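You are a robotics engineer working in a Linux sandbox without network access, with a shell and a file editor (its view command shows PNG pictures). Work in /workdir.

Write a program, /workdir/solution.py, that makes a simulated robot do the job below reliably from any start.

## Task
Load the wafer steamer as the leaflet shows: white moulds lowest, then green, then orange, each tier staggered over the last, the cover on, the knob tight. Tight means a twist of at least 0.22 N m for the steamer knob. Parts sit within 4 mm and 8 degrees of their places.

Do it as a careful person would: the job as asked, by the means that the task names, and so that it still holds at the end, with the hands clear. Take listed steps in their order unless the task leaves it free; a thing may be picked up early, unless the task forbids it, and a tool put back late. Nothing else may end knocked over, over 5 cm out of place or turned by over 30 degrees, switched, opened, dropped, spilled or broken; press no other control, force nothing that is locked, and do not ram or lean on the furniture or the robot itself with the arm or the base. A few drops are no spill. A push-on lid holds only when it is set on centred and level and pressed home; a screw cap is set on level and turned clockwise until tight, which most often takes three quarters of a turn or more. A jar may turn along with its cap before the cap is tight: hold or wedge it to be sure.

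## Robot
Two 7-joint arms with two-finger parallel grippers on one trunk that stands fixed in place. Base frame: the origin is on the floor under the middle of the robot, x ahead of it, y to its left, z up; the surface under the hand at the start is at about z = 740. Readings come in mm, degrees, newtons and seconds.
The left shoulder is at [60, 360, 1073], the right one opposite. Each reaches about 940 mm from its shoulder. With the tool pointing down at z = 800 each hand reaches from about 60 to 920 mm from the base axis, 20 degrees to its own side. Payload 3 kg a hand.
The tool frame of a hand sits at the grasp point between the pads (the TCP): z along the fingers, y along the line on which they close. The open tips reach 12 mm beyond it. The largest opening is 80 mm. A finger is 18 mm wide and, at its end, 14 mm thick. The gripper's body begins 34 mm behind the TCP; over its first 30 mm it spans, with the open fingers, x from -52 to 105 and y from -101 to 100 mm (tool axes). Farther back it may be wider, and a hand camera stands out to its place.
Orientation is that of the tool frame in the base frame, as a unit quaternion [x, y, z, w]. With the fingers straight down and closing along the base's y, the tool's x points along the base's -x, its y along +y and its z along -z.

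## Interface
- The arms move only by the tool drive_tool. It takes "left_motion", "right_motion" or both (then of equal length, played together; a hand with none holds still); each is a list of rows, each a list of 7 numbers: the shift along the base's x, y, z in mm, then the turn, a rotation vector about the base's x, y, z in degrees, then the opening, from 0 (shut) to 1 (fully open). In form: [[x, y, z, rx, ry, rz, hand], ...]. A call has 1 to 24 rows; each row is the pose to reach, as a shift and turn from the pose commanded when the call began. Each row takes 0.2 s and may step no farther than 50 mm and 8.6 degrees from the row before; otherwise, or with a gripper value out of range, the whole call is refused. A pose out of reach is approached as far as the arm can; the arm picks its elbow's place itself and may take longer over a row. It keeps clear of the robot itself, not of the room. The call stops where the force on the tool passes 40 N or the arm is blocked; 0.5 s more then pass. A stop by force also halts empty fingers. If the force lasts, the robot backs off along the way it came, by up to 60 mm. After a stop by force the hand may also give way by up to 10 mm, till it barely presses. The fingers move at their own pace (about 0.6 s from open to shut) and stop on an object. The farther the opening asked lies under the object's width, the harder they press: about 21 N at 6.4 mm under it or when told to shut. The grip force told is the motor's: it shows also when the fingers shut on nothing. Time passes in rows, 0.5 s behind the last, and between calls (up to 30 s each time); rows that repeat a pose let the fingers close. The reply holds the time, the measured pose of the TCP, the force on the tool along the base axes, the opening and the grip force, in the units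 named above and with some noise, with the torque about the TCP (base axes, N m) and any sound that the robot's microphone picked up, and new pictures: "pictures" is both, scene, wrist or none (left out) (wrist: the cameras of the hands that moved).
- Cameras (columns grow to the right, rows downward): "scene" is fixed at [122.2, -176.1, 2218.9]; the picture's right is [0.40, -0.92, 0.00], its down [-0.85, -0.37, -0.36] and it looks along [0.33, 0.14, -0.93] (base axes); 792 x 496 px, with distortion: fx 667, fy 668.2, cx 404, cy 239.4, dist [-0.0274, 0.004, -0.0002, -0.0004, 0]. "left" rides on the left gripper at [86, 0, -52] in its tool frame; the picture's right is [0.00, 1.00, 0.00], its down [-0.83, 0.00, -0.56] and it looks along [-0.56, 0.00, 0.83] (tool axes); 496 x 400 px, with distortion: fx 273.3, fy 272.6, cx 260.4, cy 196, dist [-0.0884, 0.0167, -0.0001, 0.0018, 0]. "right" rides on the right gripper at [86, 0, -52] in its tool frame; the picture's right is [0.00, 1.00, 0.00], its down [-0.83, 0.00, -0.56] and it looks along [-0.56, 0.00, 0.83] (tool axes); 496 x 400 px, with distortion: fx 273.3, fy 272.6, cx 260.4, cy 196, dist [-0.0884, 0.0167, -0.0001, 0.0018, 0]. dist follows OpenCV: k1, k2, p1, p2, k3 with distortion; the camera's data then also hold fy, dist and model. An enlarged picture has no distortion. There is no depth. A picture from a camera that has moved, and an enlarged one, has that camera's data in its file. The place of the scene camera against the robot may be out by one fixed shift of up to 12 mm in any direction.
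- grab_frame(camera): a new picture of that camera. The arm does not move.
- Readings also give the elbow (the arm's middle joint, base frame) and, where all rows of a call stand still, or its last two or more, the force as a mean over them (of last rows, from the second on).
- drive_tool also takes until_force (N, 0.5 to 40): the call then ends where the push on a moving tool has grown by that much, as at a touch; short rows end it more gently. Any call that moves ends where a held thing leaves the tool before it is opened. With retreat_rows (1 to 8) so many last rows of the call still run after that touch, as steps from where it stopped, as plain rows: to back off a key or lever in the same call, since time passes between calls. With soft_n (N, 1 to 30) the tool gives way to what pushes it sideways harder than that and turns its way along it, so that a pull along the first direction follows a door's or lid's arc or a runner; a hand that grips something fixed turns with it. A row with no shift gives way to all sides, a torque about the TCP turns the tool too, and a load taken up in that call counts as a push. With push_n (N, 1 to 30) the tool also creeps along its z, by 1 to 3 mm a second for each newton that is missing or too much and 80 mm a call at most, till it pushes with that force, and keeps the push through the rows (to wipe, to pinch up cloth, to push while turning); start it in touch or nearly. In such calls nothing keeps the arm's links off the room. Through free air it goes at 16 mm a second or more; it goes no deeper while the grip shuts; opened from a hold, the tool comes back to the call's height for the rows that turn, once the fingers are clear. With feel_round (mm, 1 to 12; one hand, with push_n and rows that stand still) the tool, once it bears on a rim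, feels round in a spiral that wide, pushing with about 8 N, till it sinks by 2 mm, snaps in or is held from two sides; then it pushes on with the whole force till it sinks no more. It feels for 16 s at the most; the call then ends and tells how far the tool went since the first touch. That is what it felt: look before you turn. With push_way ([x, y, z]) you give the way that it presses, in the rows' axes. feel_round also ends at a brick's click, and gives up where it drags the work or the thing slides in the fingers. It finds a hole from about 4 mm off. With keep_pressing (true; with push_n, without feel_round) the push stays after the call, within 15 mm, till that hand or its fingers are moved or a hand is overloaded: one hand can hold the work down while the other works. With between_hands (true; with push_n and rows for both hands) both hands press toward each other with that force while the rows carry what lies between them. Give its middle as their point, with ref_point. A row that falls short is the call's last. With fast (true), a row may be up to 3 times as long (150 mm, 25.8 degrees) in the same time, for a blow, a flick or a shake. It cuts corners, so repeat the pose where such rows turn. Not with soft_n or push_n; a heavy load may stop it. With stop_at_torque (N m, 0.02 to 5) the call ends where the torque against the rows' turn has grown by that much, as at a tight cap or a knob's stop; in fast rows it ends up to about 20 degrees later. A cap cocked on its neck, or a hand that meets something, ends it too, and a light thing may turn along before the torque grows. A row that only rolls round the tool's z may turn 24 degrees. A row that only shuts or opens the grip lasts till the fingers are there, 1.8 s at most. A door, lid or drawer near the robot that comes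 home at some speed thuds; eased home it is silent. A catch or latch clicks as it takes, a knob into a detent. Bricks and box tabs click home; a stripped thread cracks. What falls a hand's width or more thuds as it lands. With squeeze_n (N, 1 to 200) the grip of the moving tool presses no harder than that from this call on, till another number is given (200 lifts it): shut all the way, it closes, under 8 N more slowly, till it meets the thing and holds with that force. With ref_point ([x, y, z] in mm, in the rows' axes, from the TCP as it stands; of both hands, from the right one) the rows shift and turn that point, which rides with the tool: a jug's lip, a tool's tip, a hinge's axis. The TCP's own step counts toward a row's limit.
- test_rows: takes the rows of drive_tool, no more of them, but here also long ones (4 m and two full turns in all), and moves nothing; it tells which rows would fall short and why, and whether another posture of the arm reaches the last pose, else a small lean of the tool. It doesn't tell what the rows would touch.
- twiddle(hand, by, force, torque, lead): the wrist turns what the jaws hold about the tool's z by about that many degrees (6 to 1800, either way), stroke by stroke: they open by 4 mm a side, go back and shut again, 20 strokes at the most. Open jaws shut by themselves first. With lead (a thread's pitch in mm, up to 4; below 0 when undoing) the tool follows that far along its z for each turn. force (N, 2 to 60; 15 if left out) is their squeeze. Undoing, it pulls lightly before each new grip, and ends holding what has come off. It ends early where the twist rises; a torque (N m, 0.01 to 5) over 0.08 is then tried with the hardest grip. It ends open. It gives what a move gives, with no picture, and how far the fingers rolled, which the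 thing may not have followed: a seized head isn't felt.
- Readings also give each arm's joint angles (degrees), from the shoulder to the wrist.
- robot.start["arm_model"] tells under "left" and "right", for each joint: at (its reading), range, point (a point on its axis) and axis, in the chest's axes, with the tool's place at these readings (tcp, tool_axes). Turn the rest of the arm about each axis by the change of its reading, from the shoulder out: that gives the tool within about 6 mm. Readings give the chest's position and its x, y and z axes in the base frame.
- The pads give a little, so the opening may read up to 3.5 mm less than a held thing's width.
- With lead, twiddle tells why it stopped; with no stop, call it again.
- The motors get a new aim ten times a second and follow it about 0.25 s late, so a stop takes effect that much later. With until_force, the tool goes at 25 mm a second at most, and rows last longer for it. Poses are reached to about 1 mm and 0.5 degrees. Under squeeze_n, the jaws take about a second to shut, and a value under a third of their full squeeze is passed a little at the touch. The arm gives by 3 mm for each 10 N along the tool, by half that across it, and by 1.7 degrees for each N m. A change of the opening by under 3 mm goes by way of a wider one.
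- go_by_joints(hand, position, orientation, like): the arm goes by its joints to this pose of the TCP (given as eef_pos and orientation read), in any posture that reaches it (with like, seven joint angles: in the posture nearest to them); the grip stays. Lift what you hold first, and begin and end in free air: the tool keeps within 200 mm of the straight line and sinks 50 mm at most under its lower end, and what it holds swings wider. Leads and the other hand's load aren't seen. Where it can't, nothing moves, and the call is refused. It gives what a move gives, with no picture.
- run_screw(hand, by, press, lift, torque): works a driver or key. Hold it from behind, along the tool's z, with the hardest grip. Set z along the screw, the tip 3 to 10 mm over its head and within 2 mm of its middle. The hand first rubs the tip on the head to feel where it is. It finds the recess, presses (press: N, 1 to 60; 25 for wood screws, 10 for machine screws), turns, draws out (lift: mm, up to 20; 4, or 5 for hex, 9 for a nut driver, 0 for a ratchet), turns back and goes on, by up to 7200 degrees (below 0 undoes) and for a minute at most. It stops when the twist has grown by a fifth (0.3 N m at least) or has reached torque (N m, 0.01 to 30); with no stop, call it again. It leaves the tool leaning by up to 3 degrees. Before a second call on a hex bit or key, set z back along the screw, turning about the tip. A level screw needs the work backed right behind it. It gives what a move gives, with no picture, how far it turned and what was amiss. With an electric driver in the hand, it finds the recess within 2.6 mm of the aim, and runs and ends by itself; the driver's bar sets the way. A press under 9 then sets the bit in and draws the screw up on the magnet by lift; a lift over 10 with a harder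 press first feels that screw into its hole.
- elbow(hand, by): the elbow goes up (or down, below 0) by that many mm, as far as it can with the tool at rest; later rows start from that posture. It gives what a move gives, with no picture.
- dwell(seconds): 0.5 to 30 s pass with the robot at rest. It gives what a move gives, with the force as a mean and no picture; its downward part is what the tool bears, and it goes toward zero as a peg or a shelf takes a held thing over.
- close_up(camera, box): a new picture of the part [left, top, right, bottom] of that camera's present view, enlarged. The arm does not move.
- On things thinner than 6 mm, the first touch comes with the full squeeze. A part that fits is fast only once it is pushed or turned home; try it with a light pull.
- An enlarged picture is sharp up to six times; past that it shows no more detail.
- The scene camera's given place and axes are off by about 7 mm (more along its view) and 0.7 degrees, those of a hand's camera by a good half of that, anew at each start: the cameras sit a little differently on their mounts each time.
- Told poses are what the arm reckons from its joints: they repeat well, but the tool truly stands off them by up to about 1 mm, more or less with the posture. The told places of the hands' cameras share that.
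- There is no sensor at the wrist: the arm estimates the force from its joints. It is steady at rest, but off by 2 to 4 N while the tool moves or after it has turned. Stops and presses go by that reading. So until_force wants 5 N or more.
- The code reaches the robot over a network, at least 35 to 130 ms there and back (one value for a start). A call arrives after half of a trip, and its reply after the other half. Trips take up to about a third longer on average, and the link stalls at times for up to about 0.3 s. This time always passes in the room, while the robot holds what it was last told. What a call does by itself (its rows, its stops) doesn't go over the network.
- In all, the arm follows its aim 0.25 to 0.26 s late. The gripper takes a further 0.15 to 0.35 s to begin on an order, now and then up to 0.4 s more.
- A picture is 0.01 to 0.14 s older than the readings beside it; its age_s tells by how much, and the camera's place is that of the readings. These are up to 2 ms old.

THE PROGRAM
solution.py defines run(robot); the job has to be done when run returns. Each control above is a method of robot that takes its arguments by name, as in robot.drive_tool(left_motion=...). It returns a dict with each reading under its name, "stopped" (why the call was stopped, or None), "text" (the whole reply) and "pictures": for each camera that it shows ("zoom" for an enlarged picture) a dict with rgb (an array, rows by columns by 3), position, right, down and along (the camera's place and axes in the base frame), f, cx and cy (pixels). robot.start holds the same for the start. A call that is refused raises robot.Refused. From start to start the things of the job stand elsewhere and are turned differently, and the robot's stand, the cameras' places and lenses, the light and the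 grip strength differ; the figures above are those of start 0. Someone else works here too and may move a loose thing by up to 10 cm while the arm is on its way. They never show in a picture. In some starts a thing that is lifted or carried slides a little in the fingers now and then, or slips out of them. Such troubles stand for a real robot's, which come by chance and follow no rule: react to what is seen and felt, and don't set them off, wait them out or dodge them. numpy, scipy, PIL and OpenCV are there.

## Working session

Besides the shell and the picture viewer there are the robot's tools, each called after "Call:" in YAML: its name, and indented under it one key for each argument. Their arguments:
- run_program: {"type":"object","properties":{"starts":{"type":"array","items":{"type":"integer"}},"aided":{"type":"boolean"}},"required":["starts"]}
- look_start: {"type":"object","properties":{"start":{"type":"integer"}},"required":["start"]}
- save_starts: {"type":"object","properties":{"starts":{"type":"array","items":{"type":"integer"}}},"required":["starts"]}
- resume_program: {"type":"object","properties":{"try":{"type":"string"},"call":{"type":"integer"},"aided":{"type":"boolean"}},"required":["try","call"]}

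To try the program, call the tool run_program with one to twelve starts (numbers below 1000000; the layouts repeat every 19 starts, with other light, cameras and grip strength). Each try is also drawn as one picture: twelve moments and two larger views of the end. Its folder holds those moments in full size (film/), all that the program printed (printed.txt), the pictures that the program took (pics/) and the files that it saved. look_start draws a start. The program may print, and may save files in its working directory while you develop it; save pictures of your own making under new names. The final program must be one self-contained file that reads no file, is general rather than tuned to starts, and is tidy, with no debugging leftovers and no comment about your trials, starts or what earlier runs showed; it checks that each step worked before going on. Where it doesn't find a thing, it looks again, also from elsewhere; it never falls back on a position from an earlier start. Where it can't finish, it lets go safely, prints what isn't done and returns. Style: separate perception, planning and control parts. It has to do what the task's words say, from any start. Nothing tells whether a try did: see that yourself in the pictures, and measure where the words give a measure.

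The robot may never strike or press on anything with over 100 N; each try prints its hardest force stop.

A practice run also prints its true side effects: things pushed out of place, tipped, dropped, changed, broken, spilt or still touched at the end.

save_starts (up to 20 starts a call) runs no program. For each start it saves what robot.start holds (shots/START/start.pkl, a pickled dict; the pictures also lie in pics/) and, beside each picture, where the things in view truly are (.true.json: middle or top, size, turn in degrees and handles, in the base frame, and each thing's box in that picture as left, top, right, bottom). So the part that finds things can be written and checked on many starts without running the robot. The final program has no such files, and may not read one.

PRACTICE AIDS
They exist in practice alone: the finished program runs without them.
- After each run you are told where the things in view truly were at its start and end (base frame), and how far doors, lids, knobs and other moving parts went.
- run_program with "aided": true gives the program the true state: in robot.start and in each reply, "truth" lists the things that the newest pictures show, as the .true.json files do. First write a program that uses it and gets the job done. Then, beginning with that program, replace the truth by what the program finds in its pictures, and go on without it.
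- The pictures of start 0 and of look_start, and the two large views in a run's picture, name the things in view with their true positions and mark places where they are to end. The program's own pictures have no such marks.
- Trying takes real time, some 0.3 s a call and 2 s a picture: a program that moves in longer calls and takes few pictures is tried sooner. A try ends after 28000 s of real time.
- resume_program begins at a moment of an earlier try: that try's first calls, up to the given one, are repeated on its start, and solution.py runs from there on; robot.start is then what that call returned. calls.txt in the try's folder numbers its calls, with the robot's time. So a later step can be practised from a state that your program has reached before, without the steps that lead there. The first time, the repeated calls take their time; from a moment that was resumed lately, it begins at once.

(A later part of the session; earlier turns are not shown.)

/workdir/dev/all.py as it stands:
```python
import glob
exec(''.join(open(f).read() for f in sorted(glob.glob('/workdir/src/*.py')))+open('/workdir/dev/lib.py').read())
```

```bash
cd /workdir && cat runs/033_start47/log.txt | cut -c1-220 | head -40; echo ------; cat runs/033_start68/log.txt | cut -c1-220 | head -150; cat dev/why.py; cat dev/expo.py
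```

```text
STEP 0 survey after call 0 real 0 cpu 0
  #1 2.2 l [539.6,469.9,1050.6] F[1.0,1.5,0.9] Tz0.16 w80.1/0.0 q[-3,-8,-10,131,-2,57,-12]  
  #2 4.8 r [400.0,-469.8,1050.0] F[0.6,-1.3,-1.3] Tz-0.01 w80.1/0.1 q[-7,-34,-11,154,-7,60,-12]  
  #3 picture 1 drive_tool
  #4 9.0 r [619.6,-440.6,1030.8] F[2.4,-1.3,-2.0] Tz0.0 w80.1/0.1 q[-1,5,-8,118,1,57,-9]  
  #5 picture 2 drive_tool
  #6 14.0 r [620.0,-109.2,1029.8] F[-0.8,-1.1,-0.3] Tz0.12 w80.1/0.1 q[18,13,7,107,-2,60,26]  
  #7 picture 3 drive_tool
  #8 17.7 r [419.6,-110.4,1050.1] F[1.2,0.0,-2.2] Tz0.0 w80.1/0.0 q[23,-18,12,141,4,57,31]  
  #9 picture 4 drive_tool
  #10 21.8 r [550.1,-308.3,930.5] F[1.0,-4.1,2.0] Tz0.3 w80.1/0.0 q[5,3,1,138,0,39,66]  
  #11 picture 5 drive_tool
  #12 24.6 r [568.5,-338.0,930.0] F[0.4,-4.0,1.7] Tz-0.07 w80.1/0.1 q[-6,16,-1,118,30,71,36]  
  #13 picture 6 drive_tool
  #14 29.6 r [544.9,-365.1,929.6] F[1.0,1.0,-3.9] Tz0.05 w80.1/0.1 q[-4,2,4,139,0,39,-51]  
  #15 picture 7 drive_tool
  #16 33.8 r [567.8,-337.2,930.3] F[-2.1,0.0,-3.8] Tz0.21 w80.1/0.0 q[3,3,5,142,-74,34,-59]  
  #17 picture 8 drive_tool
  #18 36.8 r [597.7,-355.3,930.8] F[-1.7,1.2,-3.8] Tz-0.1 w80.1/0.1 q[-9,10,10,129,-2,42,-148]  
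  #19 picture 9 drive_tool
  #20 47.7 r [540.1,-470.1,1049.8] F[1.8,-1.7,-1.8] Tz0.12 w80.1/0.0 q[-11,-8,-2,131,0,57,-13]  
  #21 49.5 l [400.3,470.1,1049.8] F[-0.5,2.6,1.5] Tz0.29 w80.1/0.0 q[-7,-34,-10,154,-7,59,-12]  
  #22 picture 10 drive_tool
  #23 53.8 l [620.6,440.3,1030.4] F[-0.1,1.5,1.4] Tz0.16 w80.1/0.1 q[-1,6,-7,118,1,57,-9]  
  #24 picture 11 drive_tool
  #25 58.9 l [620.1,109.4,1029.5] F[-0.3,1.7,1.4] Tz0.09 w80.1/0.0 q[17,14,7,107,-2,60,26]  
  #26 picture 12 drive_tool
  #27 62.6 l [420.4,110.3,1050.5] F[0.5,1.8,1.3] Tz0.05 w80.1/0.0 q[22,-18,12,141,4,57,31]  
  #28 picture 13 drive_tool
  #29 67.4 l [629.7,285.6,930.4] F[-1.9,2.4,0.6] Tz0.39 w80.1/0.0 q[8,15,0,121,0,44,67]  
  #30 picture 14 drive_tool
  #31 70.2 l [647.2,315.4,930.6] F[-2.9,2.1,-0.1] Tz0.64 w80.1/0.0 q[-8,28,4,101,28,75,43]  
  #32 picture 15 drive_tool
  #33 75.2 l [624.3,342.0,929.9] F[2.9,0.6,2.6] Tz0.14 w80.1/0.0 q[-10,14,12,124,-4,43,-45]  
  #34 picture 16 drive_tool
  #35 79.4 l [647.4,315.6,930.3] F[2.0,-0.2,3.9] Tz-0.24 w80.1/0.0 q[1,15,8,126,-69,38,-64]  
  #36 picture 17 drive_tool
  #37 82.6 l [678.3,332.6,930.4] F[4.9,-0.7,3.4] Tz0.08 w80.1/0.0 q[-21,24,25,111,-13,48,-139]  
  #38 picture 18 drive_tool
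  CAL left [ 0.09  4.99 -6.36  0.32  0.14 -0.05] 738.23
------
STEP 0 survey after call 0 real 0 cpu 0
  #1 3.4 l [539.5,470.1,1050.0] F[0.3,0.1,-1.5] Tz-0.11 w80.0/0.1 q[12,-9,-25,131,-4,57,-10]  
  #2 5.2 r [399.7,-470.5,1050.1] F[1.2,-1.4,0.2] Tz-0.06 w80.0/0.0 q[-10,-33,-8,154,-5,59,-14]  
  #3 picture 1 drive_tool
  #4 8.7 r [619.7,-440.1,1029.4] F[-1.9,-0.1,-0.5] Tz-0.08 w80.0/0.0 q[-4,6,-4,118,0,57,-8]  
  #5 picture 2 drive_tool
  #6 12.6 r [619.3,-109.7,1030.1] F[0.3,-0.4,-0.6] Tz-0.03 w80.0/0.0 q[14,14,10,107,-3,60,26]  
  #7 picture 3 drive_tool
  #8 16.0 r [419.2,-110.6,1049.9] F[-0.6,-1.1,-0.6] Tz0.09 w80.0/0.1 q[19,-18,15,141,6,57,30]  
  #9 picture 4 drive_tool
  #10 20.2 r [516.9,-236.4,929.9] F[1.5,-1.4,4.1] Tz0.17 w80.0/0.0 q[5,0,10,142,0,38,75]  
  #11 picture 5 drive_tool
  #12 23.0 r [534.3,-266.8,929.7] F[2.8,-1.9,1.0] Tz0.23 w80.0/0.2 q[-4,11,5,127,34,65,40]  
  #13 picture 6 drive_tool
  #14 28.1 r [511.7,-292.7,930.0] F[-1.2,2.5,-3.8] Tz-0.15 w80.0/0.1 q[0,-2,8,145,0,37,-42]  
  #15 picture 7 drive_tool
  #16 32.3 r [533.9,-266.3,930.1] F[-3.5,6.1,-6.7] Tz-0.4 w80.0/0.1 q[6,1,12,144,-68,40,-55]  
  #17 picture 8 drive_tool
  #18 35.3 r [564.0,-282.9,930.1] F[-1.6,3.8,-6.2] Tz-0.26 w80.0/0.0 q[-1,6,10,135,-1,39,-141]  
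  #19 picture 9 drive_tool
  #20 46.3 r [539.9,-469.5,1050.5] F[2.4,1.9,-2.0] Tz0.02 w80.0/0.0 q[-10,-8,-3,131,0,57,-12]  
  #21 48.1 l [400.2,469.7,1049.8] F[0.2,0.0,-0.7] Tz-0.06 w80.0/0.1 q[7,-36,-24,154,-16,61,-5]  
  #22 picture 10 drive_tool
  #23 51.7 l [620.4,439.6,1029.4] F[-0.2,0.2,-0.7] Tz0.04 w80.0/0.1 q[16,6,-24,118,3,57,-10]  
  #24 picture 11 drive_tool
  #25 55.9 l [619.6,110.0,1029.7] F[1.0,1.5,-0.1] Tz-0.17 w80.0/0.0 q[35,14,-12,107,3,59,22]  
  #26 picture 12 drive_tool
  #27 59.5 l [419.9,110.0,1049.3] F[0.5,-0.6,-0.1] Tz-0.14 w80.0/0.0 q[40,-18,-5,141,-2,56,36]  
  #28 picture 13 drive_tool
  #29 63.9 l [643.1,166.6,930.3] F[-1.2,-0.4,0.7] Tz-0.17 w80.0/0.0 q[33,22,-16,112,7,48,73]  
  #30 picture 14 drive_tool
  #31 66.6 l [660.1,196.3,930.0] F[-0.1,-1.6,0.3] Tz-0.1 w80.0/0.0 q[12,31,-7,98,38,73,48]  
  #32 picture 15 drive_tool
  #33 71.7 l [637.1,223.6,930.1] F[0.3,0.7,-1.5] Tz0.02 w80.0/0.0 q[12,18,1,117,-1,45,-36]  
  #34 picture 16 drive_tool
  #35 75.8 l [660.1,196.5,930.4] F[1.0,2.9,-2.6] Tz0.15 w80.0/0.0 q[23,21,-1,117,-58,46,-65]  
  #36 picture 17 drive_tool
  #37 78.8 l [690.3,213.9,929.5] F[1.5,2.2,-3.0] Tz0.31 w80.0/0.0 q[-3,27,17,104,-10,50,-131]  
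  #38 picture 18 drive_tool
  CAL left [-0.66  0.21 -2.6   0.01 -0.46  0.55] 732.24
  CAL right [-1.97  0.24 -1.54 -0.29 -0.13  0.02] 739.04
  MAP [('green', 452, -553), ('orange', 534, -271), ('white', 638, -422), ('white', 454, -300), ('green', 478, -189), ('white', 619, -587), ('white', 431, -405), ('white', 516, -384), ('cover', 682, -241), ('foot', 640, 
STEP 1 making room after call 38 real 121 cpu 27
  #39 101.3 l [540.1,470.1,1045.3] F[0.1,-0.2,-1.6] Tz-0.01 w80.0/0.1 q[-9,-8,-4,131,-1,56,-12]  
  #40 105.5 r [636.1,-17.0,912.1] F[-1.8,5.6,-4.7] Tz-0.18 w80.0/0.1 q[32,47,13,74,-45,90,-44]  
  #41 picture 19 drive_tool
  FIT 19 fit_level [636.79 -45.96 739.04] yaw 0.0 lean [0. 0.] sup 1.00 vis 1.00
  #42 107.1 r [631.3,-20.6,912.2] F[-3.2,6.5,-5.9] Tz-0.06 w80.0/0.0 q[32,46,13,76,-45,89,-43]  
  #43 107.8 r [631.3,-20.5,912.1] F[-3.3,6.9,-6.5] Tz-0.07 w80.0/0.0 q[32,46,13,76,-45,89,-43]  
  #44 picture 20 close_up
  FIT 20 fit_rod [636.95 -45.62 738.64] yaw 2.8 lean [0. 0.] sup 1.00 vis 1.00
STEP 2 leaf 1 after call 44 real 142 cpu 29
  #45 111.5 r [616.5,-28.9,911.7] F[-4.0,4.4,-5.7] Tz-0.33 w80.0/0.1 q[26,29,14,108,-66,57,-56]  
  #46 picture 21 drive_tool
  FIT 21 fit_level [637.07 -46.33 739.04] yaw 0.0 lean [0. 0.] sup 0.97 vis 1.00
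  #47 113.0 r [618.2,-30.9,912.0] F[-5.2,3.8,-6.8] Tz-0.27 w80.0/0.1 q[26,29,14,108,-66,57,-56]  
  #48 113.8 r [618.1,-30.8,912.0] F[-5.3,3.5,-6.5] Tz-0.24 w80.0/0.1 q[26,29,14,108,-66,57,-56]  
  #49 picture 22 close_up
  FIT 22 fit_rod [637.25 -45.66 738.74] yaw 2.8 lean [0. 0.] sup 1.00 vis 1.00
  #50 116.5 r [466.1,60.1,831.4] F[-3.5,4.1,-7.3] Tz0.04 w80.0/0.1 q[40,44,20,93,-44,84,-26]  
  #51 picture 23 drive_tool
  FIT 23 fit_standing [469.4   56.38 739.04] yaw -32.3 lean [0. 0.] sup 0.83 vis 0.92
  #52 118.9 r [469.0,58.5,800.5] F[-2.9,4.5,-2.7] Tz-0.03 w46.1/0.0 q[40,48,19,91,-45,82,-25]  
  #53 121.0 r [469.2,58.1,768.2] F[0.6,-0.8,-1.8] Tz-0.02 w46.1/0.1 q[41,52,18,90,-46,81,-24] {'until_force': 8.0} 
  #54 122.9 r [469.4,58.1,768.5] F[0.4,-0.3,-2.1] Tz-0.08 w24.6/32.8 q[41,52,18,90,-46,81,-24]  
  HOLD leaf [ -1.66   0.45 -29.46] tilt 44.1 (tool 44.1, yaw 105) roll -0.0
  #55 124.7 r [468.8,59.0,813.6] F[-1.7,-2.1,-6.8] Tz-0.02 w24.6/33.4 q[40,46,19,92,-45,83,-26]  
  #56 picture 24 drive_tool
  FIT 24 fit_close [467.89  56.52 784.67] yaw -32.2 lean [0.42 0.09] sup 0.87 vis 0.71
  HOLD leaf [ -2.16   1.6  -28.63] tilt 44.0 (tool 44.0, yaw 105) roll -0.6
  #57 129.1 r [636.9,-42.8,927.7] F[-1.1,2.0,-4.7] Tz-0.15 w24.6/32.3 q[24,28,15,106,-66,57,-59]  
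  #58 picture 25 drive_tool
  FIT 25 fit_close [636.44 -45.35 899.37] yaw 3.0 lean [0.07 0.41] sup 0.93 vis 0.70
  HOLD leaf [ -1.55   1.65 -28.73] tilt 44.0 (tool 44.2, yaw 140) roll -0.4
  #59 131.8 r [637.3,-43.6,912.5] F[-1.2,-0.4,-2.1] Tz-0.03 w24.6/33.4 q[24,30,14,106,-67,56,-58]  
  #60 137.8 r [637.8,-43.5,786.3] F[-0.8,-0.4,-1.9] Tz-0.1 w24.6/32.9 q[27,44,10,101,-75,52,-47] {'until_force': 8.0} ["stopped in row 24 (right hand): the force on the tool changed by as much as was asked; the commanded
  #61 139.0 r [637.8,-43.5,786.3] F[-0.2,0.0,-1.5] Tz-0.06 w45.5/0.2 q[27,44,10,101,-75,52,-47]  
  #62 141.4 r [637.2,-43.8,913.7] F[-1.3,0.4,-3.4] Tz-0.09 w45.5/0.1 q[25,30,14,107,-66,56,-58]  
  #63 picture 26 drive_tool
  FIT 26 fit_standing [637.39 -45.63 757.2 ] yaw 3.3 lean [0.01 0.17] sup 0.65 vis 0.92
STEP 3 white mould 1 after call 63 real 180 cpu 32
  #64 151.0 r [638.3,-406.6,829.6] F[4.5,-4.6,3.1] Tz0.33 w79.5/0.1 q[-4,31,-1,111,5,49,14]  
  #65 152.0 r [638.5,-422.5,829.5] F[4.5,-3.8,4.1] Tz0.36 w79.5/0.1 q[-5,30,-2,113,7,46,18]  
  #66 picture 27 drive_tool
  FIT 27 fit_standing [ 639.   -422.6   739.04] yaw 0.0 lean [0. 0.] sup 0.98 vis 1.00
  #67 154.6 r [639.5,-422.5,791.7] F[3.0,-5.4,4.6] Tz0.28 w67.6/0.1 q[-5,35,-2,112,8,43,17]  
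  #68 156.7 r [639.9,-422.9,759.6] F[2.0,0.4,0.2] Tz0.02 w67.6/0.0 q[-5,39,-2,110,8,40,17] {'until_force': 8.0} 
  #69 158.4 r [640.0,-422.8,759.8] F[3.0,0.6,0.4] Tz0.04 w51.3/33.1 q[-5,39,-2,110,8,40,17]  
  HOLD mould [ -0.97  -0.36 -20.76] tilt 9.9 (tool 9.9, yaw -30) roll 0.1
  #70 160.2 r [639.9,-422.9,804.8] F[-0.5,0.4,-2.0] Tz-0.01 w51.3/32.8 q[-5,33,-2,112,8,44,17]  
  #71 160.9 r [639.9,-422.9,804.6] F[-0.2,0.5,-1.3] Tz0.0 w51.3/33.1 q[-5,33,-2,112,8,44,17]  
  #72 picture 28 close_up
  FIT 28 fit_close [ 637.93 -423.2   784.6 ] yaw -0.0 lean [0.13 0.17] sup 1.07 vis 1.00
  HOLD mould [ -1.56  -1.27 -20.  ] tilt 9.8 (tool 9.9, yaw -30) roll 0.3
  #73 165.7 r [689.3,-42.9,876.2] F[1.9,-0.8,0.2] Tz0.21 w51.3/33.2 q[22,44,4,82,6,60,51]  
  #74 picture 29 drive_tool
  FIT 29 fit_level [637.26 -45.27 757.04] yaw 3.2 lean [0. 0.] sup 0.53 vis 0.90
  FIT 29 fit_level [637.13 -45.27 757.04] yaw 3.1 lean [0. 0.] sup 0.96 vis 0.71
  #75 167.5 r [689.4,-43.1,876.4] F[1.1,-1.4,0.9] Tz0.18 w51.3/33.3 q[22,43,4,82,6,60,51]  
  #76 picture 30 close_up
  FIT 30 fit_close [687.42 -43.44 856.86] yaw -0.0 lean [0.14 0.23] sup 1.00 vis 1.00
  HOLD mould [ -1.55  -1.31 -19.54] tilt 9.9 (tool 9.9, yaw -30) roll 0.4
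  #77 168.6 r [688.8,-42.2,874.7] F[1.5,-1.3,-0.3] Tz0.2 w51.3/32.9 q[22,44,4,82,6,60,52]  
  #78 173.8 r [689.1,-42.2,780.3] F[-0.5,3.0,1.5] Tz-0.04 w51.3/33.2 q[22,53,4,80,6,52,50] {'until_force': 8.0} 
  #79 175.0 r [689.0,-42.1,779.5] F[0.0,3.3,-1.1] Tz-0.06 w68.4/0.0 q[22,53,4,81,6,52,51]  
  #80 177.3 r [688.6,-42.5,914.4] F[1.4,2.4,-1.2] Tz-0.18 w68.4/0.0 q[22,40,4,82,6,64,52]  
  #81 178.1 r [688.6,-42.5,914.1] F[1.6,1.8,-0.8] Tz-0.17 w68.4/0.0 q[22,40,4,82,6,64,52]  
  #82 picture 31 close_up
  FIT 31 filling [0.4  0.97]
STEP 4 white mould 2 after call 82 real 223 cpu 36
  #83 183.6 r [507.6,-76.8,829.7] F[-1.9,6.2,-4.6] Tz-0.25 w80.0/0.1 q[18,24,14,124,-13,43,-8]  
  #84 picture 32 drive_tool
  FIT 32 fit_standing [507.41 -77.05 739.04] yaw 0.0 lean [0. 0.] sup 1.00 vis 1.00
  #85 186.0 r [508.2,-77.3,791.9] F[-1.9,4.7,-5.2] Tz-0.35 w67.9/0.1 q[18,30,14,123,-16,39,-5]  
  #86 188.2 r [507.7,-76.7,759.3] F[0.7,-0.5,1.3] Tz0.01 w67.9/0.1 q[19,34,13,122,-18,36,-4] {'until_force': 8.0} 
  #87 189.9 r [507.8,-76.8,759.3] F[0.0,-0.4,1.6] Tz0.0 w51.3/32.8 q[19,34,13,122,-18,36,-4]  
  HOLD mould [ -0.44   0.14 -20.26] tilt 10.0 (tool 10.0, yaw 50) roll -0.0
  #88 191.7 r [507.7,-77.1,804.7] F[-0.5,-0.4,0.0] Tz-0.02 w51.3/33.1 q[18,28,15,123,-16,40,-6]  
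  #89 192.4 r [507.7,-76.8,804.5] F[0.2,-0.1,-0.5] Tz0.0 w51.3/32.6 q[18,28,15,123,-16,40,-6]  
  #90 picture 33 close_up
  FIT 33 fit_close [506.92 -77.14 785.12] yaw 0.0 lean [ 0.12 -0.06] sup 0.91 vis 1.00
  HOLD mould [ -0.76   0.38 -19.38] tilt 10.0 (tool 10.0, yaw 50) roll -0.1
  #91 195.6 r [610.7,-2.7,876.0] F[-0.7,1.4,-0.8] Tz0.05 w51.3/33.2 q[18,37,20,96,-24,57,-41]  
  #92 picture 34 drive_tool
  FIT 34 fit_level [637.29 -45.33 757.04] yaw 3.0 lean [0. 0.] sup 0.52 vis 0.80
  FIT 34 fit_level [637.   -45.44 757.04] yaw 2.9 lean [0. 0.] sup 0.59 vis 0.76
  #93 197.5 r [610.7,-2.9,876.1] F[-1.2,0.8,-0.9] Tz0.04 w51.3/32.6 q[18,37,20,96,-24,57,-41]  
  #94 picture 35 close_up
  FIT 35 fit_close [609.42  -3.28 857.04] yaw 39.7 lean [0.53 0.11] sup 0.94 vis 1.00
  HOLD mould [ -0.38   1.18 -19.06] tilt 9.9 (tool 10.1, yaw 90) roll -0.2
  #95 198.7 r [610.7,-2.9,873.8] F[-2.3,0.8,-1.4] Tz0.05 w51.3/33.0 q[18,37,20,96,-24,57,-41]  
  #96 203.8 r [611.2,-3.2,779.7] F[0.2,-1.1,1.9] Tz-0.1 w51.3/33.7 q[20,47,16,95,-27,49,-38] {'until_force': 8.0} 
  #97 205.0 r [611.0,-3.0,778.5] F[1.7,0.0,1.5] Tz-0.17 w68.4/0.1 q[20,47,16,95,-27,48,-38]  
  #98 207.4 r [611.4,-3.6,913.6] F[1.9,0.1,1.2] Tz-0.14 w68.4/0.0 q[18,33,20,96,-22,60,-42]  
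  #99 208.2 r [611.4,-3.5,913.9] F[1.4,0.4,1.6] Tz-0.12 w68.4/0.1 q[18,33,20,96,-22,60,-42]  
  #100 picture 36 close_up
  FIT 36 filling [0.89 0.83]
STEP 5 white mould 3 after call 100 real 267 cpu 40
  #101 214.0 r [539.8,-470.0,1046.0] F[3.2,-2.4,4.3] Tz0.06 w68.4/0.1 q[-12,-8,-1,131,0,56,-13]  
  #102 219.4 l [466.0,-182.1,829.6] F[0.9,2.7,-2.4] Tz0.2 w80.0/0.0 q[31,44,26,97,-37,46,-83]  
  #103 221.0 l [452.5,-300.3,830.1] F[0.4,2.4,-2.5] Tz0.13 w80.0/0.1 q[40,59,30,72,-42,54,-109]  
  #104 picture 37 drive_tool
  FIT 37 fit_standing [ 454.53 -299.58  732.24] yaw 0.0 lean [0. 0.] sup 0.98 vis 1.00
  #105 223.6 l [453.3,-299.9,784.8] F[0.8,2.3,-1.2] Tz0.25 w67.9/0.1 q[42,63,28,70,-43,50,-108]  
  #106 225.8 l [454.4,-299.5,754.2] F[-0.4,2.0,3.1] Tz-0.05 w67.9/0.4 q[42,67,27,68,-44,49,-108] {'until_force': 8.0} 
  #107 227.4 l [454.2,-300.1,754.1] F[1.0,0.6,2.0] Tz0.0 w51.3/33.2 q[42,67,27,68,-44,49,-108]  
  HOLD mould [ -0.24  -0.62 -21.86] tilt 10.2 (tool 10.2, yaw -190) roll 0.1
  #108 229.2 l [454.2,-299.4,797.8] F[-0.1,0.0,-1.1] Tz-0.23 w51.3/33.2 q[41,62,28,71,-42,51,-109]  
  #109 230.1 l [454.2,-299.5,797.6] F[0.0,-0.5,-0.9] Tz-0.19 w51.3/32.9 q[41,62,28,71,-42,51,-109]  
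  #110 picture 38 close_up
exec(open('/workdir/dev/all.py').read())
job=state('033_start47/state_end.pkl'); w=job.world; K=[a.kinematics for a in job.arms]
site=plan_site(K,w); print(site,w.steamer.centre,[ (p.kind.name,p.position.round()) for p in parts_in_the_way(K,w,site)])
p=w.loose(KNOB)[0]
print(K[0].shoulder,K[0].low,K[0].high)
for k in K[:1]:
  for tilt in (0,15,-15,-24,-34,30,44):
    poses=[grip_pose(KNOB,p.position,y,tilt) for y in pick_yaws(k,p)]
    sp,j=k.solve(poses)
    print(tilt,' | '.join(f'{q.yaw:.0f}: sp{s:.0f} st{clearance(q,52,np.vstack(w.steamer.solids(w.table_z))):.0f} bd{clearance(q,52,w.backdrop):.0f} w{np.linalg.norm(w.obstacles(p)[:,None]-np.array([jj[5],q.position-210*q.rotation[:,2]]),axis=-1).min():.0f}' for q,s,jj in zip(poses,sp,j)))
b=w.backdrop; print(b[(abs(b[:,1]-152)<1)&(b[:,2]<900)][:30].round()[:,[0,2]].tolist())
exec(open('/workdir/dev/all.py').read())
rows=[]
for d in sorted(glob.glob('shots/*'),key=lambda d:int(d[6:])):
    s=pickle.load(open(d+'/start.pkl','rb'))
    for side in('left','right','scene'):
        rgb=np.asarray(s['pictures'][side]['rgb']); rows.append((rgb.mean(),d[6:]+side[0]))
for c in 'lrs':
    r=sorted(x for x in rows if x[1][-1]==c); print(len(r),[(round(a),b) for a,b in r[:4]+r[-7:]])
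```

```bash
cd /workdir && cat dev/hook.py; cat dev/mk.sh; cat dev/all.py; cat dev/lib.py | head -80; cat dev/ed.py; cat dev/sum.sh
```

```text
# ---------------- development wrapper ----------------
import pickle, sys, traceback, time, os
_log=open('log.txt','w'); _n=[0]; _pic=[0]; _truth=[None]
def print(*a): _log.write(' '.join(str(x) for x in a)+'\n'); _log.flush()
np.set_printoptions(precision=2,suppress=True,linewidth=200)
class _Spy:
    def __init__(s,r): s.r=r; s.start=r.start; s.Refused=r.Refused
    def __getattr__(s,name):
        def f(**kw):
            _n[0]+=1
            r=getattr(s.r,name)(**kw)
            if r.get('pictures'):
                _pic[0]+=1; print(f'  #{_n[0]} picture {_pic[0]} {name}')
                if r.get('truth'): pickle.dump(r['truth'],open(f'fits/{_pic[0]:03d}.truth','wb'))
                return r
            side=kw.get('hand') or ('left' if 'left_motion' in kw else 'right')
            g=lambda k:r.get(side+'_'+k)
            o={k:v for k,v in kw.items() if 'motion' not in k}
            known=('time','left_','right_','chest','left joints','right joints')
            extra=[l for l in r['text'].split('\n') if not l.startswith(known)]
            print(f"  #{_n[0]} {r.get('time')} {side[0]} {g('eef_pos')} F{g('force')} Tz{(g('wrist_torque') or [0])[-1]} w{g('width')}/{g('gripper_force')} q{[round(x) for x in g('joint angles') or []]}".replace(', ',','),o or '',extra or '')
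            return r
        return f
def _draw(m,size=400,pad=1.2):
    px,n=m.trace(np.zeros((1,6)));px=px[0];seen=sample(m.view.clear,px)>.99
    q=px[seen] if seen.sum()>3 else px
    c=(q.min(0)+q.max(0))/2;h=(q.max(0)-q.min(0)).max()/2*pad;S=size/2/h
    M=np.array([[S,0,size/2-S*c[0]],[0,S,size/2-S*c[1]]])
    im=cv2.warpAffine(np.ascontiguousarray(m.view.rgb[...,::-1]).astype('u1'),M,(size,size),flags=cv2.INTER_CUBIC)
    for p,s in zip(px,seen): cv2.circle(im,tuple(np.clip(np.round(M@[*p,1]),-9999,9999).astype(int).tolist()),1,(255,0,255) if s else (0,0,0),-1)
    cv2.putText(im,f'{m.support:.2f} {m.visible:.2f}',(3,size-5),0,.5,(0,255,255));return im
os.makedirs('fits',exist_ok=True)
def _watch(name):
    f=globals()[name]
    def g(view,*a,**k):
        m=f(view,*a,**k); base=f'fits/{_pic[0]:03d}_{name[4:]}'
        while os.path.exists(base+'.pkl'): base+='+'
        pickle.dump((dict(view.picture,rgb=None),view.position,view.axes,np.packbits(view.clear>0),[getattr(x,'name',x) if isinstance(x,Kind) else x for x in a if not isinstance(x,Part)],_pic[0]),open(base+'.pkl','wb'))
        if isinstance(m,Match):
            cv2.imwrite(base+'.jpg',_draw(m)); print('  FIT',_pic[0],name,m.position,f'yaw {m.yaw:.1f} lean {np.degrees(m.rotation[:2,2])} sup {m.support:.2f} vis {m.visible:.2f}')
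        else: print('  FIT',_pic[0],name,m and (m.position,round(m.yaw,1)))
        return m
    globals()[name]=g
for _k in [k for k in globals() if k.startswith('fit_') and k!='fit_perched']: _watch(_k)
_fp=find_perched
def find_perched(views,kind,supports,z):
    t=time.process_time(); r=_fp(views,kind,supports,z); w=_job[0].world
    _P(open(f'fits/{_pic[0]:03d}_perched.pk','wb')).dump(([(dict(v.picture,rgb=np.asarray(v.picture['rgb'],'u1')),v.position,v.axes,np.packbits(v.clear>0)) for v in views],kind,supports,z,w))
    print('  PERCHED',_pic[0],kind.name,f'{time.process_time()-t:.0f}s',[(p.colour,p.position.round().tolist(),np.round(p.lean[:2]).tolist()) for p in r if not w.explains(p,11)][:3],'explained',sum(w.explains(p,11) for p in r))
    return r
_fq=fit_perched
def fit_perched(views,part):
    t=time.process_time(); m=_fq(views,part)
    _P(open(f'fits/{_pic[0]:03d}_fallen.pk','wb')).dump(([(dict(v.picture,rgb=np.asarray(v.picture['rgb'],'u1')),v.position,v.axes,np.packbits(v.clear>0)) for v in views],part,None,None,None))
    cv2.imwrite(f'fits/{_pic[0]:03d}_fallen.jpg',np.hstack([_draw(replace(m,view=v)) for v in views]))
    print('  FALLEN',_pic[0],f'{time.process_time()-t:.0f}s',part.position,'->',m.position,f'lean {m.lean:.1f} sup {m.support:.2f} vis {m.visible:.2f}'); return m
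_job=[None]
_fs=filling_shift
def filling_shift(view,position):
    r=_fs(view,position); print('  FIT',_pic[0],'filling',np.round(r,2)); return r
_wr=Arm.wring
def _w(s):
    t=_wr(s); print('  TWIST',round(t,2)); return t
Arm.wring=_w
_hold=Arm.hold
def _h(s,*a):
    _hold(s,*a); l=s.load; t=l.pose_for(np.zeros(3),0.).tilt
    print('  HOLD',l.kind.name,tool_rotation(0.,s.pose.tilt)@l.offset,f'tilt {t:.1f} (tool {s.pose.tilt:.1f}, yaw {s.pose.yaw:.0f}) roll {np.degrees(l.rotation[1,2]):.1f}')
Arm.hold=_h
class _P(pickle.Pickler):
    def persistent_id(s,o):
        if isinstance(o,Kind): return o.name.upper()
        if isinstance(o,_Spy): return '_robot'
        if isinstance(o,type) and globals().get(o.__name__) is o and o.__module__==__name__: return o.__name__
class _U(pickle.Unpickler):
    def persistent_load(s,i): return globals()[i]
def run(robot):
    global _robot
    _robot=_Spy(robot); first=0; t0=time.time()
    if RESUME: first,job=_U(open(RESUME,'rb')).load(); globals().get('patch',id)(job)
    else: job=Job(_robot)
    _job[0]=job; job.__dict__.setdefault('taken',None); job.__dict__.setdefault('carrier',job.busy_arm)
    try:
        for k,step in list(enumerate(job.steps()))[first:LAST]:
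            _P(open(f'state{k}.pkl','wb')).dump((k,job)); print('STEP',k,step[0],'after call',_n[0],'real',round(time.time()-t0),'cpu',round(time.process_time()))
            if not job.attempt(*step): sys.stdout.write('GAVE UP '+step[0]); print('GAVE UP'); break
            if k==0:
                for a in job.arms: print('  CAL',a.side,a.mounting_error,round(a.table_z,2))
                print('  MAP',[(p.kind.name if not p.tints else colour_name(p.tints),*p.position[:2].round().astype(int).tolist()) for p in job.world.parts],job.world.sides,job.world.backdrop.min(0,initial=9999),job.world.backdrop.max(0,initial=-9999))
                cv2.imwrite('table.png',job.world.table.astype('u1')*255)
        _P(open(f'state_end.pkl','wb')).dump((LAST if LAST<99 else len(job.steps()),job)); print('END after call',_n[0],'real',round(time.time()-t0))
        if 'extra' in globals(): extra(job,_robot)
        elif LAST==99: job.attempt('finish',job.finish,())
    except Exception: print('FAILED',traceback.format_exc()); sys.stdout.write(traceback.format_exc()[-600:])
#!/bin/bash
# mk.sh LAST [RESUME state] [extra file]
cd /workdir; (cat src/*.py; echo; echo "LAST=${1:-99}"; echo "RESUME='${2:+/workdir/runs/$2}'"; cat dev/hook.py $3) > solution.py; python3 -m py_compile solution.py
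import glob
exec(''.join(open(f).read() for f in sorted(glob.glob('/workdir/src/*.py')))+open('/workdir/dev/lib.py').read())
import pickle,os,json,time,sys
sys.path.insert(0,'/workdir/dev')
from mont import mont
def draw(m,size=400,pad=1.25):
    px,n=m.trace(np.zeros((1,6)));px=px[0];seen=sample(m.view.clear,px)>.99
    q=px[seen] if seen.sum()>3 else px
    c=(q.min(0)+q.max(0))/2;h=(q.max(0)-q.min(0)).max()/2*pad;S=size/2/h
    M=np.array([[S,0,size/2-S*c[0]],[0,S,size/2-S*c[1]]])
    im=cv2.warpAffine(np.ascontiguousarray(m.view.rgb[...,::-1]).astype('u1'),M,(size,size),flags=cv2.INTER_CUBIC)
    for p,s in zip(px,seen): cv2.circle(im,tuple(np.clip(np.round(M@[*p,1]),-9999,9999).astype(int).tolist()),1,(255,0,255) if s else (0,0,0),-1)
    cv2.putText(im,f'{m.support:.2f} {m.visible:.2f}',(3,size-5),0,.5,(0,255,255));return im
class _U(pickle.Unpickler):
    def persistent_load(s,i): return globals().get(i)
def state(f): return _U(open('/workdir/runs/'+f,'rb')).load()[1]
np.set_printoptions(precision=2,suppress=True,linewidth=200)
def loadfit(run,name):
    """the view and arguments of a logged fit"""
    pic,pos,axes,clear,args,n=pickle.load(open(f'/workdir/runs/{run}/fits/{name}.pkl','rb'))
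    import glob
    fs=sorted(glob.glob(f'/workdir/runs/{run}/pics/*.png'),key=lambda f:int(os.path.basename(f).split('_')[0]))
    fs=[f for f in fs if not os.path.basename(f).startswith('000')]
    pic['rgb']=cv2.imread(fs[n-1])[...,::-1].copy()
    v=View(pic,np.zeros(6)); v.position,v.axes=pos,axes
    v.clear=np.unpackbits(clear)[:v.clear.size].reshape(v.clear.shape).astype('f4')
    return v,[globals()[a.upper()] if isinstance(a,str) and a.upper() in globals() else a for a in args]
def picview(run,name,err=np.zeros(6)):
    p=json.load(open(f'/workdir/runs/{run}/pics/{name}.json'))
    p={k:(np.array(v,float) if isinstance(v,list) else v) for k,v in p.items()}
    p['rgb']=cv2.imread(f'/workdir/runs/{run}/pics/{name}.png')[...,::-1].copy()
    return View(p,err)
def picnames(run): return [os.path.basename(f)[:-4] for f in sorted(glob.glob(f'/workdir/runs/{run}/pics/*.png'),key=lambda f:int(os.path.basename(f).split('_')[0])) if not os.path.basename(f).startswith('000')]
def handview(run,name,err=np.zeros(6),margin=4.):
    v=picview(run,name,err); p=v.picture
    y=p['right']; a=p['along']; d=p['down']
    x=-0.562*a-0.827*d; z=0.827*a-0.562*d; R=np.column_stack([x,y,z])
    return v.behind(hand_solids(p['position']-R@CAMERA_MOUNT,R,80.,margin))
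def recal(run,side):
    names=picnames(run); names=names[:names.index([n for n in names if 'zoom' in n][0])-1]
    views=[handview(run,n) for n in names if side in n]
    return calibrate(views,740.),views
import glob
def rep(old,new,count=1):
    hits=[f for f in sorted(glob.glob('/workdir/src/*.py')) if old in open(f).read()]
    assert len(hits)==1,(len(hits),old[:80])
    s=open(hits[0]).read(); assert count==0 or s.count(old)==count,(s.count(old),old[:80])
    open(hits[0],'w').write(s.replace(old,new))
def between(a,b,new):
    hits=[f for f in sorted(glob.glob('/workdir/src/*.py')) if a in open(f).read()]
    assert len(hits)==1,(len(hits),a)
    s=open(hits[0]).read(); assert s.count(a)==1,a
    i=s.index(a); j=s.index(b,i+len(a)) if b else len(s)
    open(hits[0],'w').write(s[:i]+new+s[j:])
#!/bin/bash
for d in /workdir/runs/$1*; do echo "== $(basename $d)"; grep -vE "^  (#|HOLD|FIT|MAP|CAL)|^STEP" $d/log.txt | cut -c1-${2:-150}; done
```

```bash
cd /workdir && dev/sum.sh 033_start68 200; grep -n "MAP" runs/033_start68/log.txt; grep -nE "^STEP" runs/033_start68/log.txt; ls runs/033_start68; ls runs/033_start68/pics | head -20
```

```text
== 033_start68
white mould 3: the mould is not white
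leaf 2: the leaf does not go down the rod
leaf 2: the leaf is not seen where it was
leaf 2: the leaf is not seen where it was
leaf 2: the leaf does not go down the rod
green mould 2: the fingers missed the mould
green mould 2: the mould met something above its seat
green mould 3: no green mould is to be seen
green mould 3: no green mould is to be seen
green mould 3: no green mould is to be seen
green mould 3: no green mould is to be seen
green mould 3: no green mould is to be seen
green mould 3: no green mould is to be seen
green mould 3: no green mould is to be seen
green mould 3: no green mould is to be seen
GAVE UP
END after call 598 real 1385
42:  MAP [('green', 452, -553), ('orange', 534, -271), ('white', 638, -422), ('white', 454, -300), ('green', 478, -189), ('white', 619, -587), ('white', 431, -405), ('white', 516, -384), ('cover', 682, -241), ('foot', 640, -42), ('leaf', 467, 58), ('white', 505, -77), ('knob', 411, -59), ('leaf', 603, 432), ('leaf', 690, 195)] (np.float64(-690.0), np.float64(588.0)) [ 852.   -252.    735.64] [1368.1   268.   1015.64]
1:STEP 0 survey after call 0 real 0 cpu 0
43:STEP 1 making room after call 38 real 121 cpu 27
52:STEP 2 leaf 1 after call 44 real 142 cpu 29
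81:STEP 3 white mould 1 after call 63 real 180 cpu 32
110:STEP 4 white mould 2 after call 82 real 223 cpu 36
138:STEP 5 white mould 3 after call 100 real 267 cpu 40
187:STEP 6 leaf 2 after call 134 real 356 cpu 45
326:STEP 7 green mould 1 after call 237 real 674 cpu 60
354:STEP 8 green mould 2 after call 255 real 712 cpu 64
421:STEP 9 green mould 3 after call 303 real 826 cpu 70
calls.txt
film
film.png
fits
log.txt
pics
printed.txt
solution.py
state0.pkl
state1.pkl
state2.pkl
state3.pkl
state4.pkl
state5.pkl
state6.pkl
state7.pkl
state8.pkl
state9.pkl
state_end.pkl
table.png
000_left.json
000_left.png
000_right.json
000_right.png
000_scene.json
000_scene.png
004_right.json
004_right.png
006_right.json
006_right.png
009_right.json
009_right.png
011_right.json
011_right.png
014_right.json
014_right.png
016_right.json
016_right.png
019_right.json
019_right.png
```

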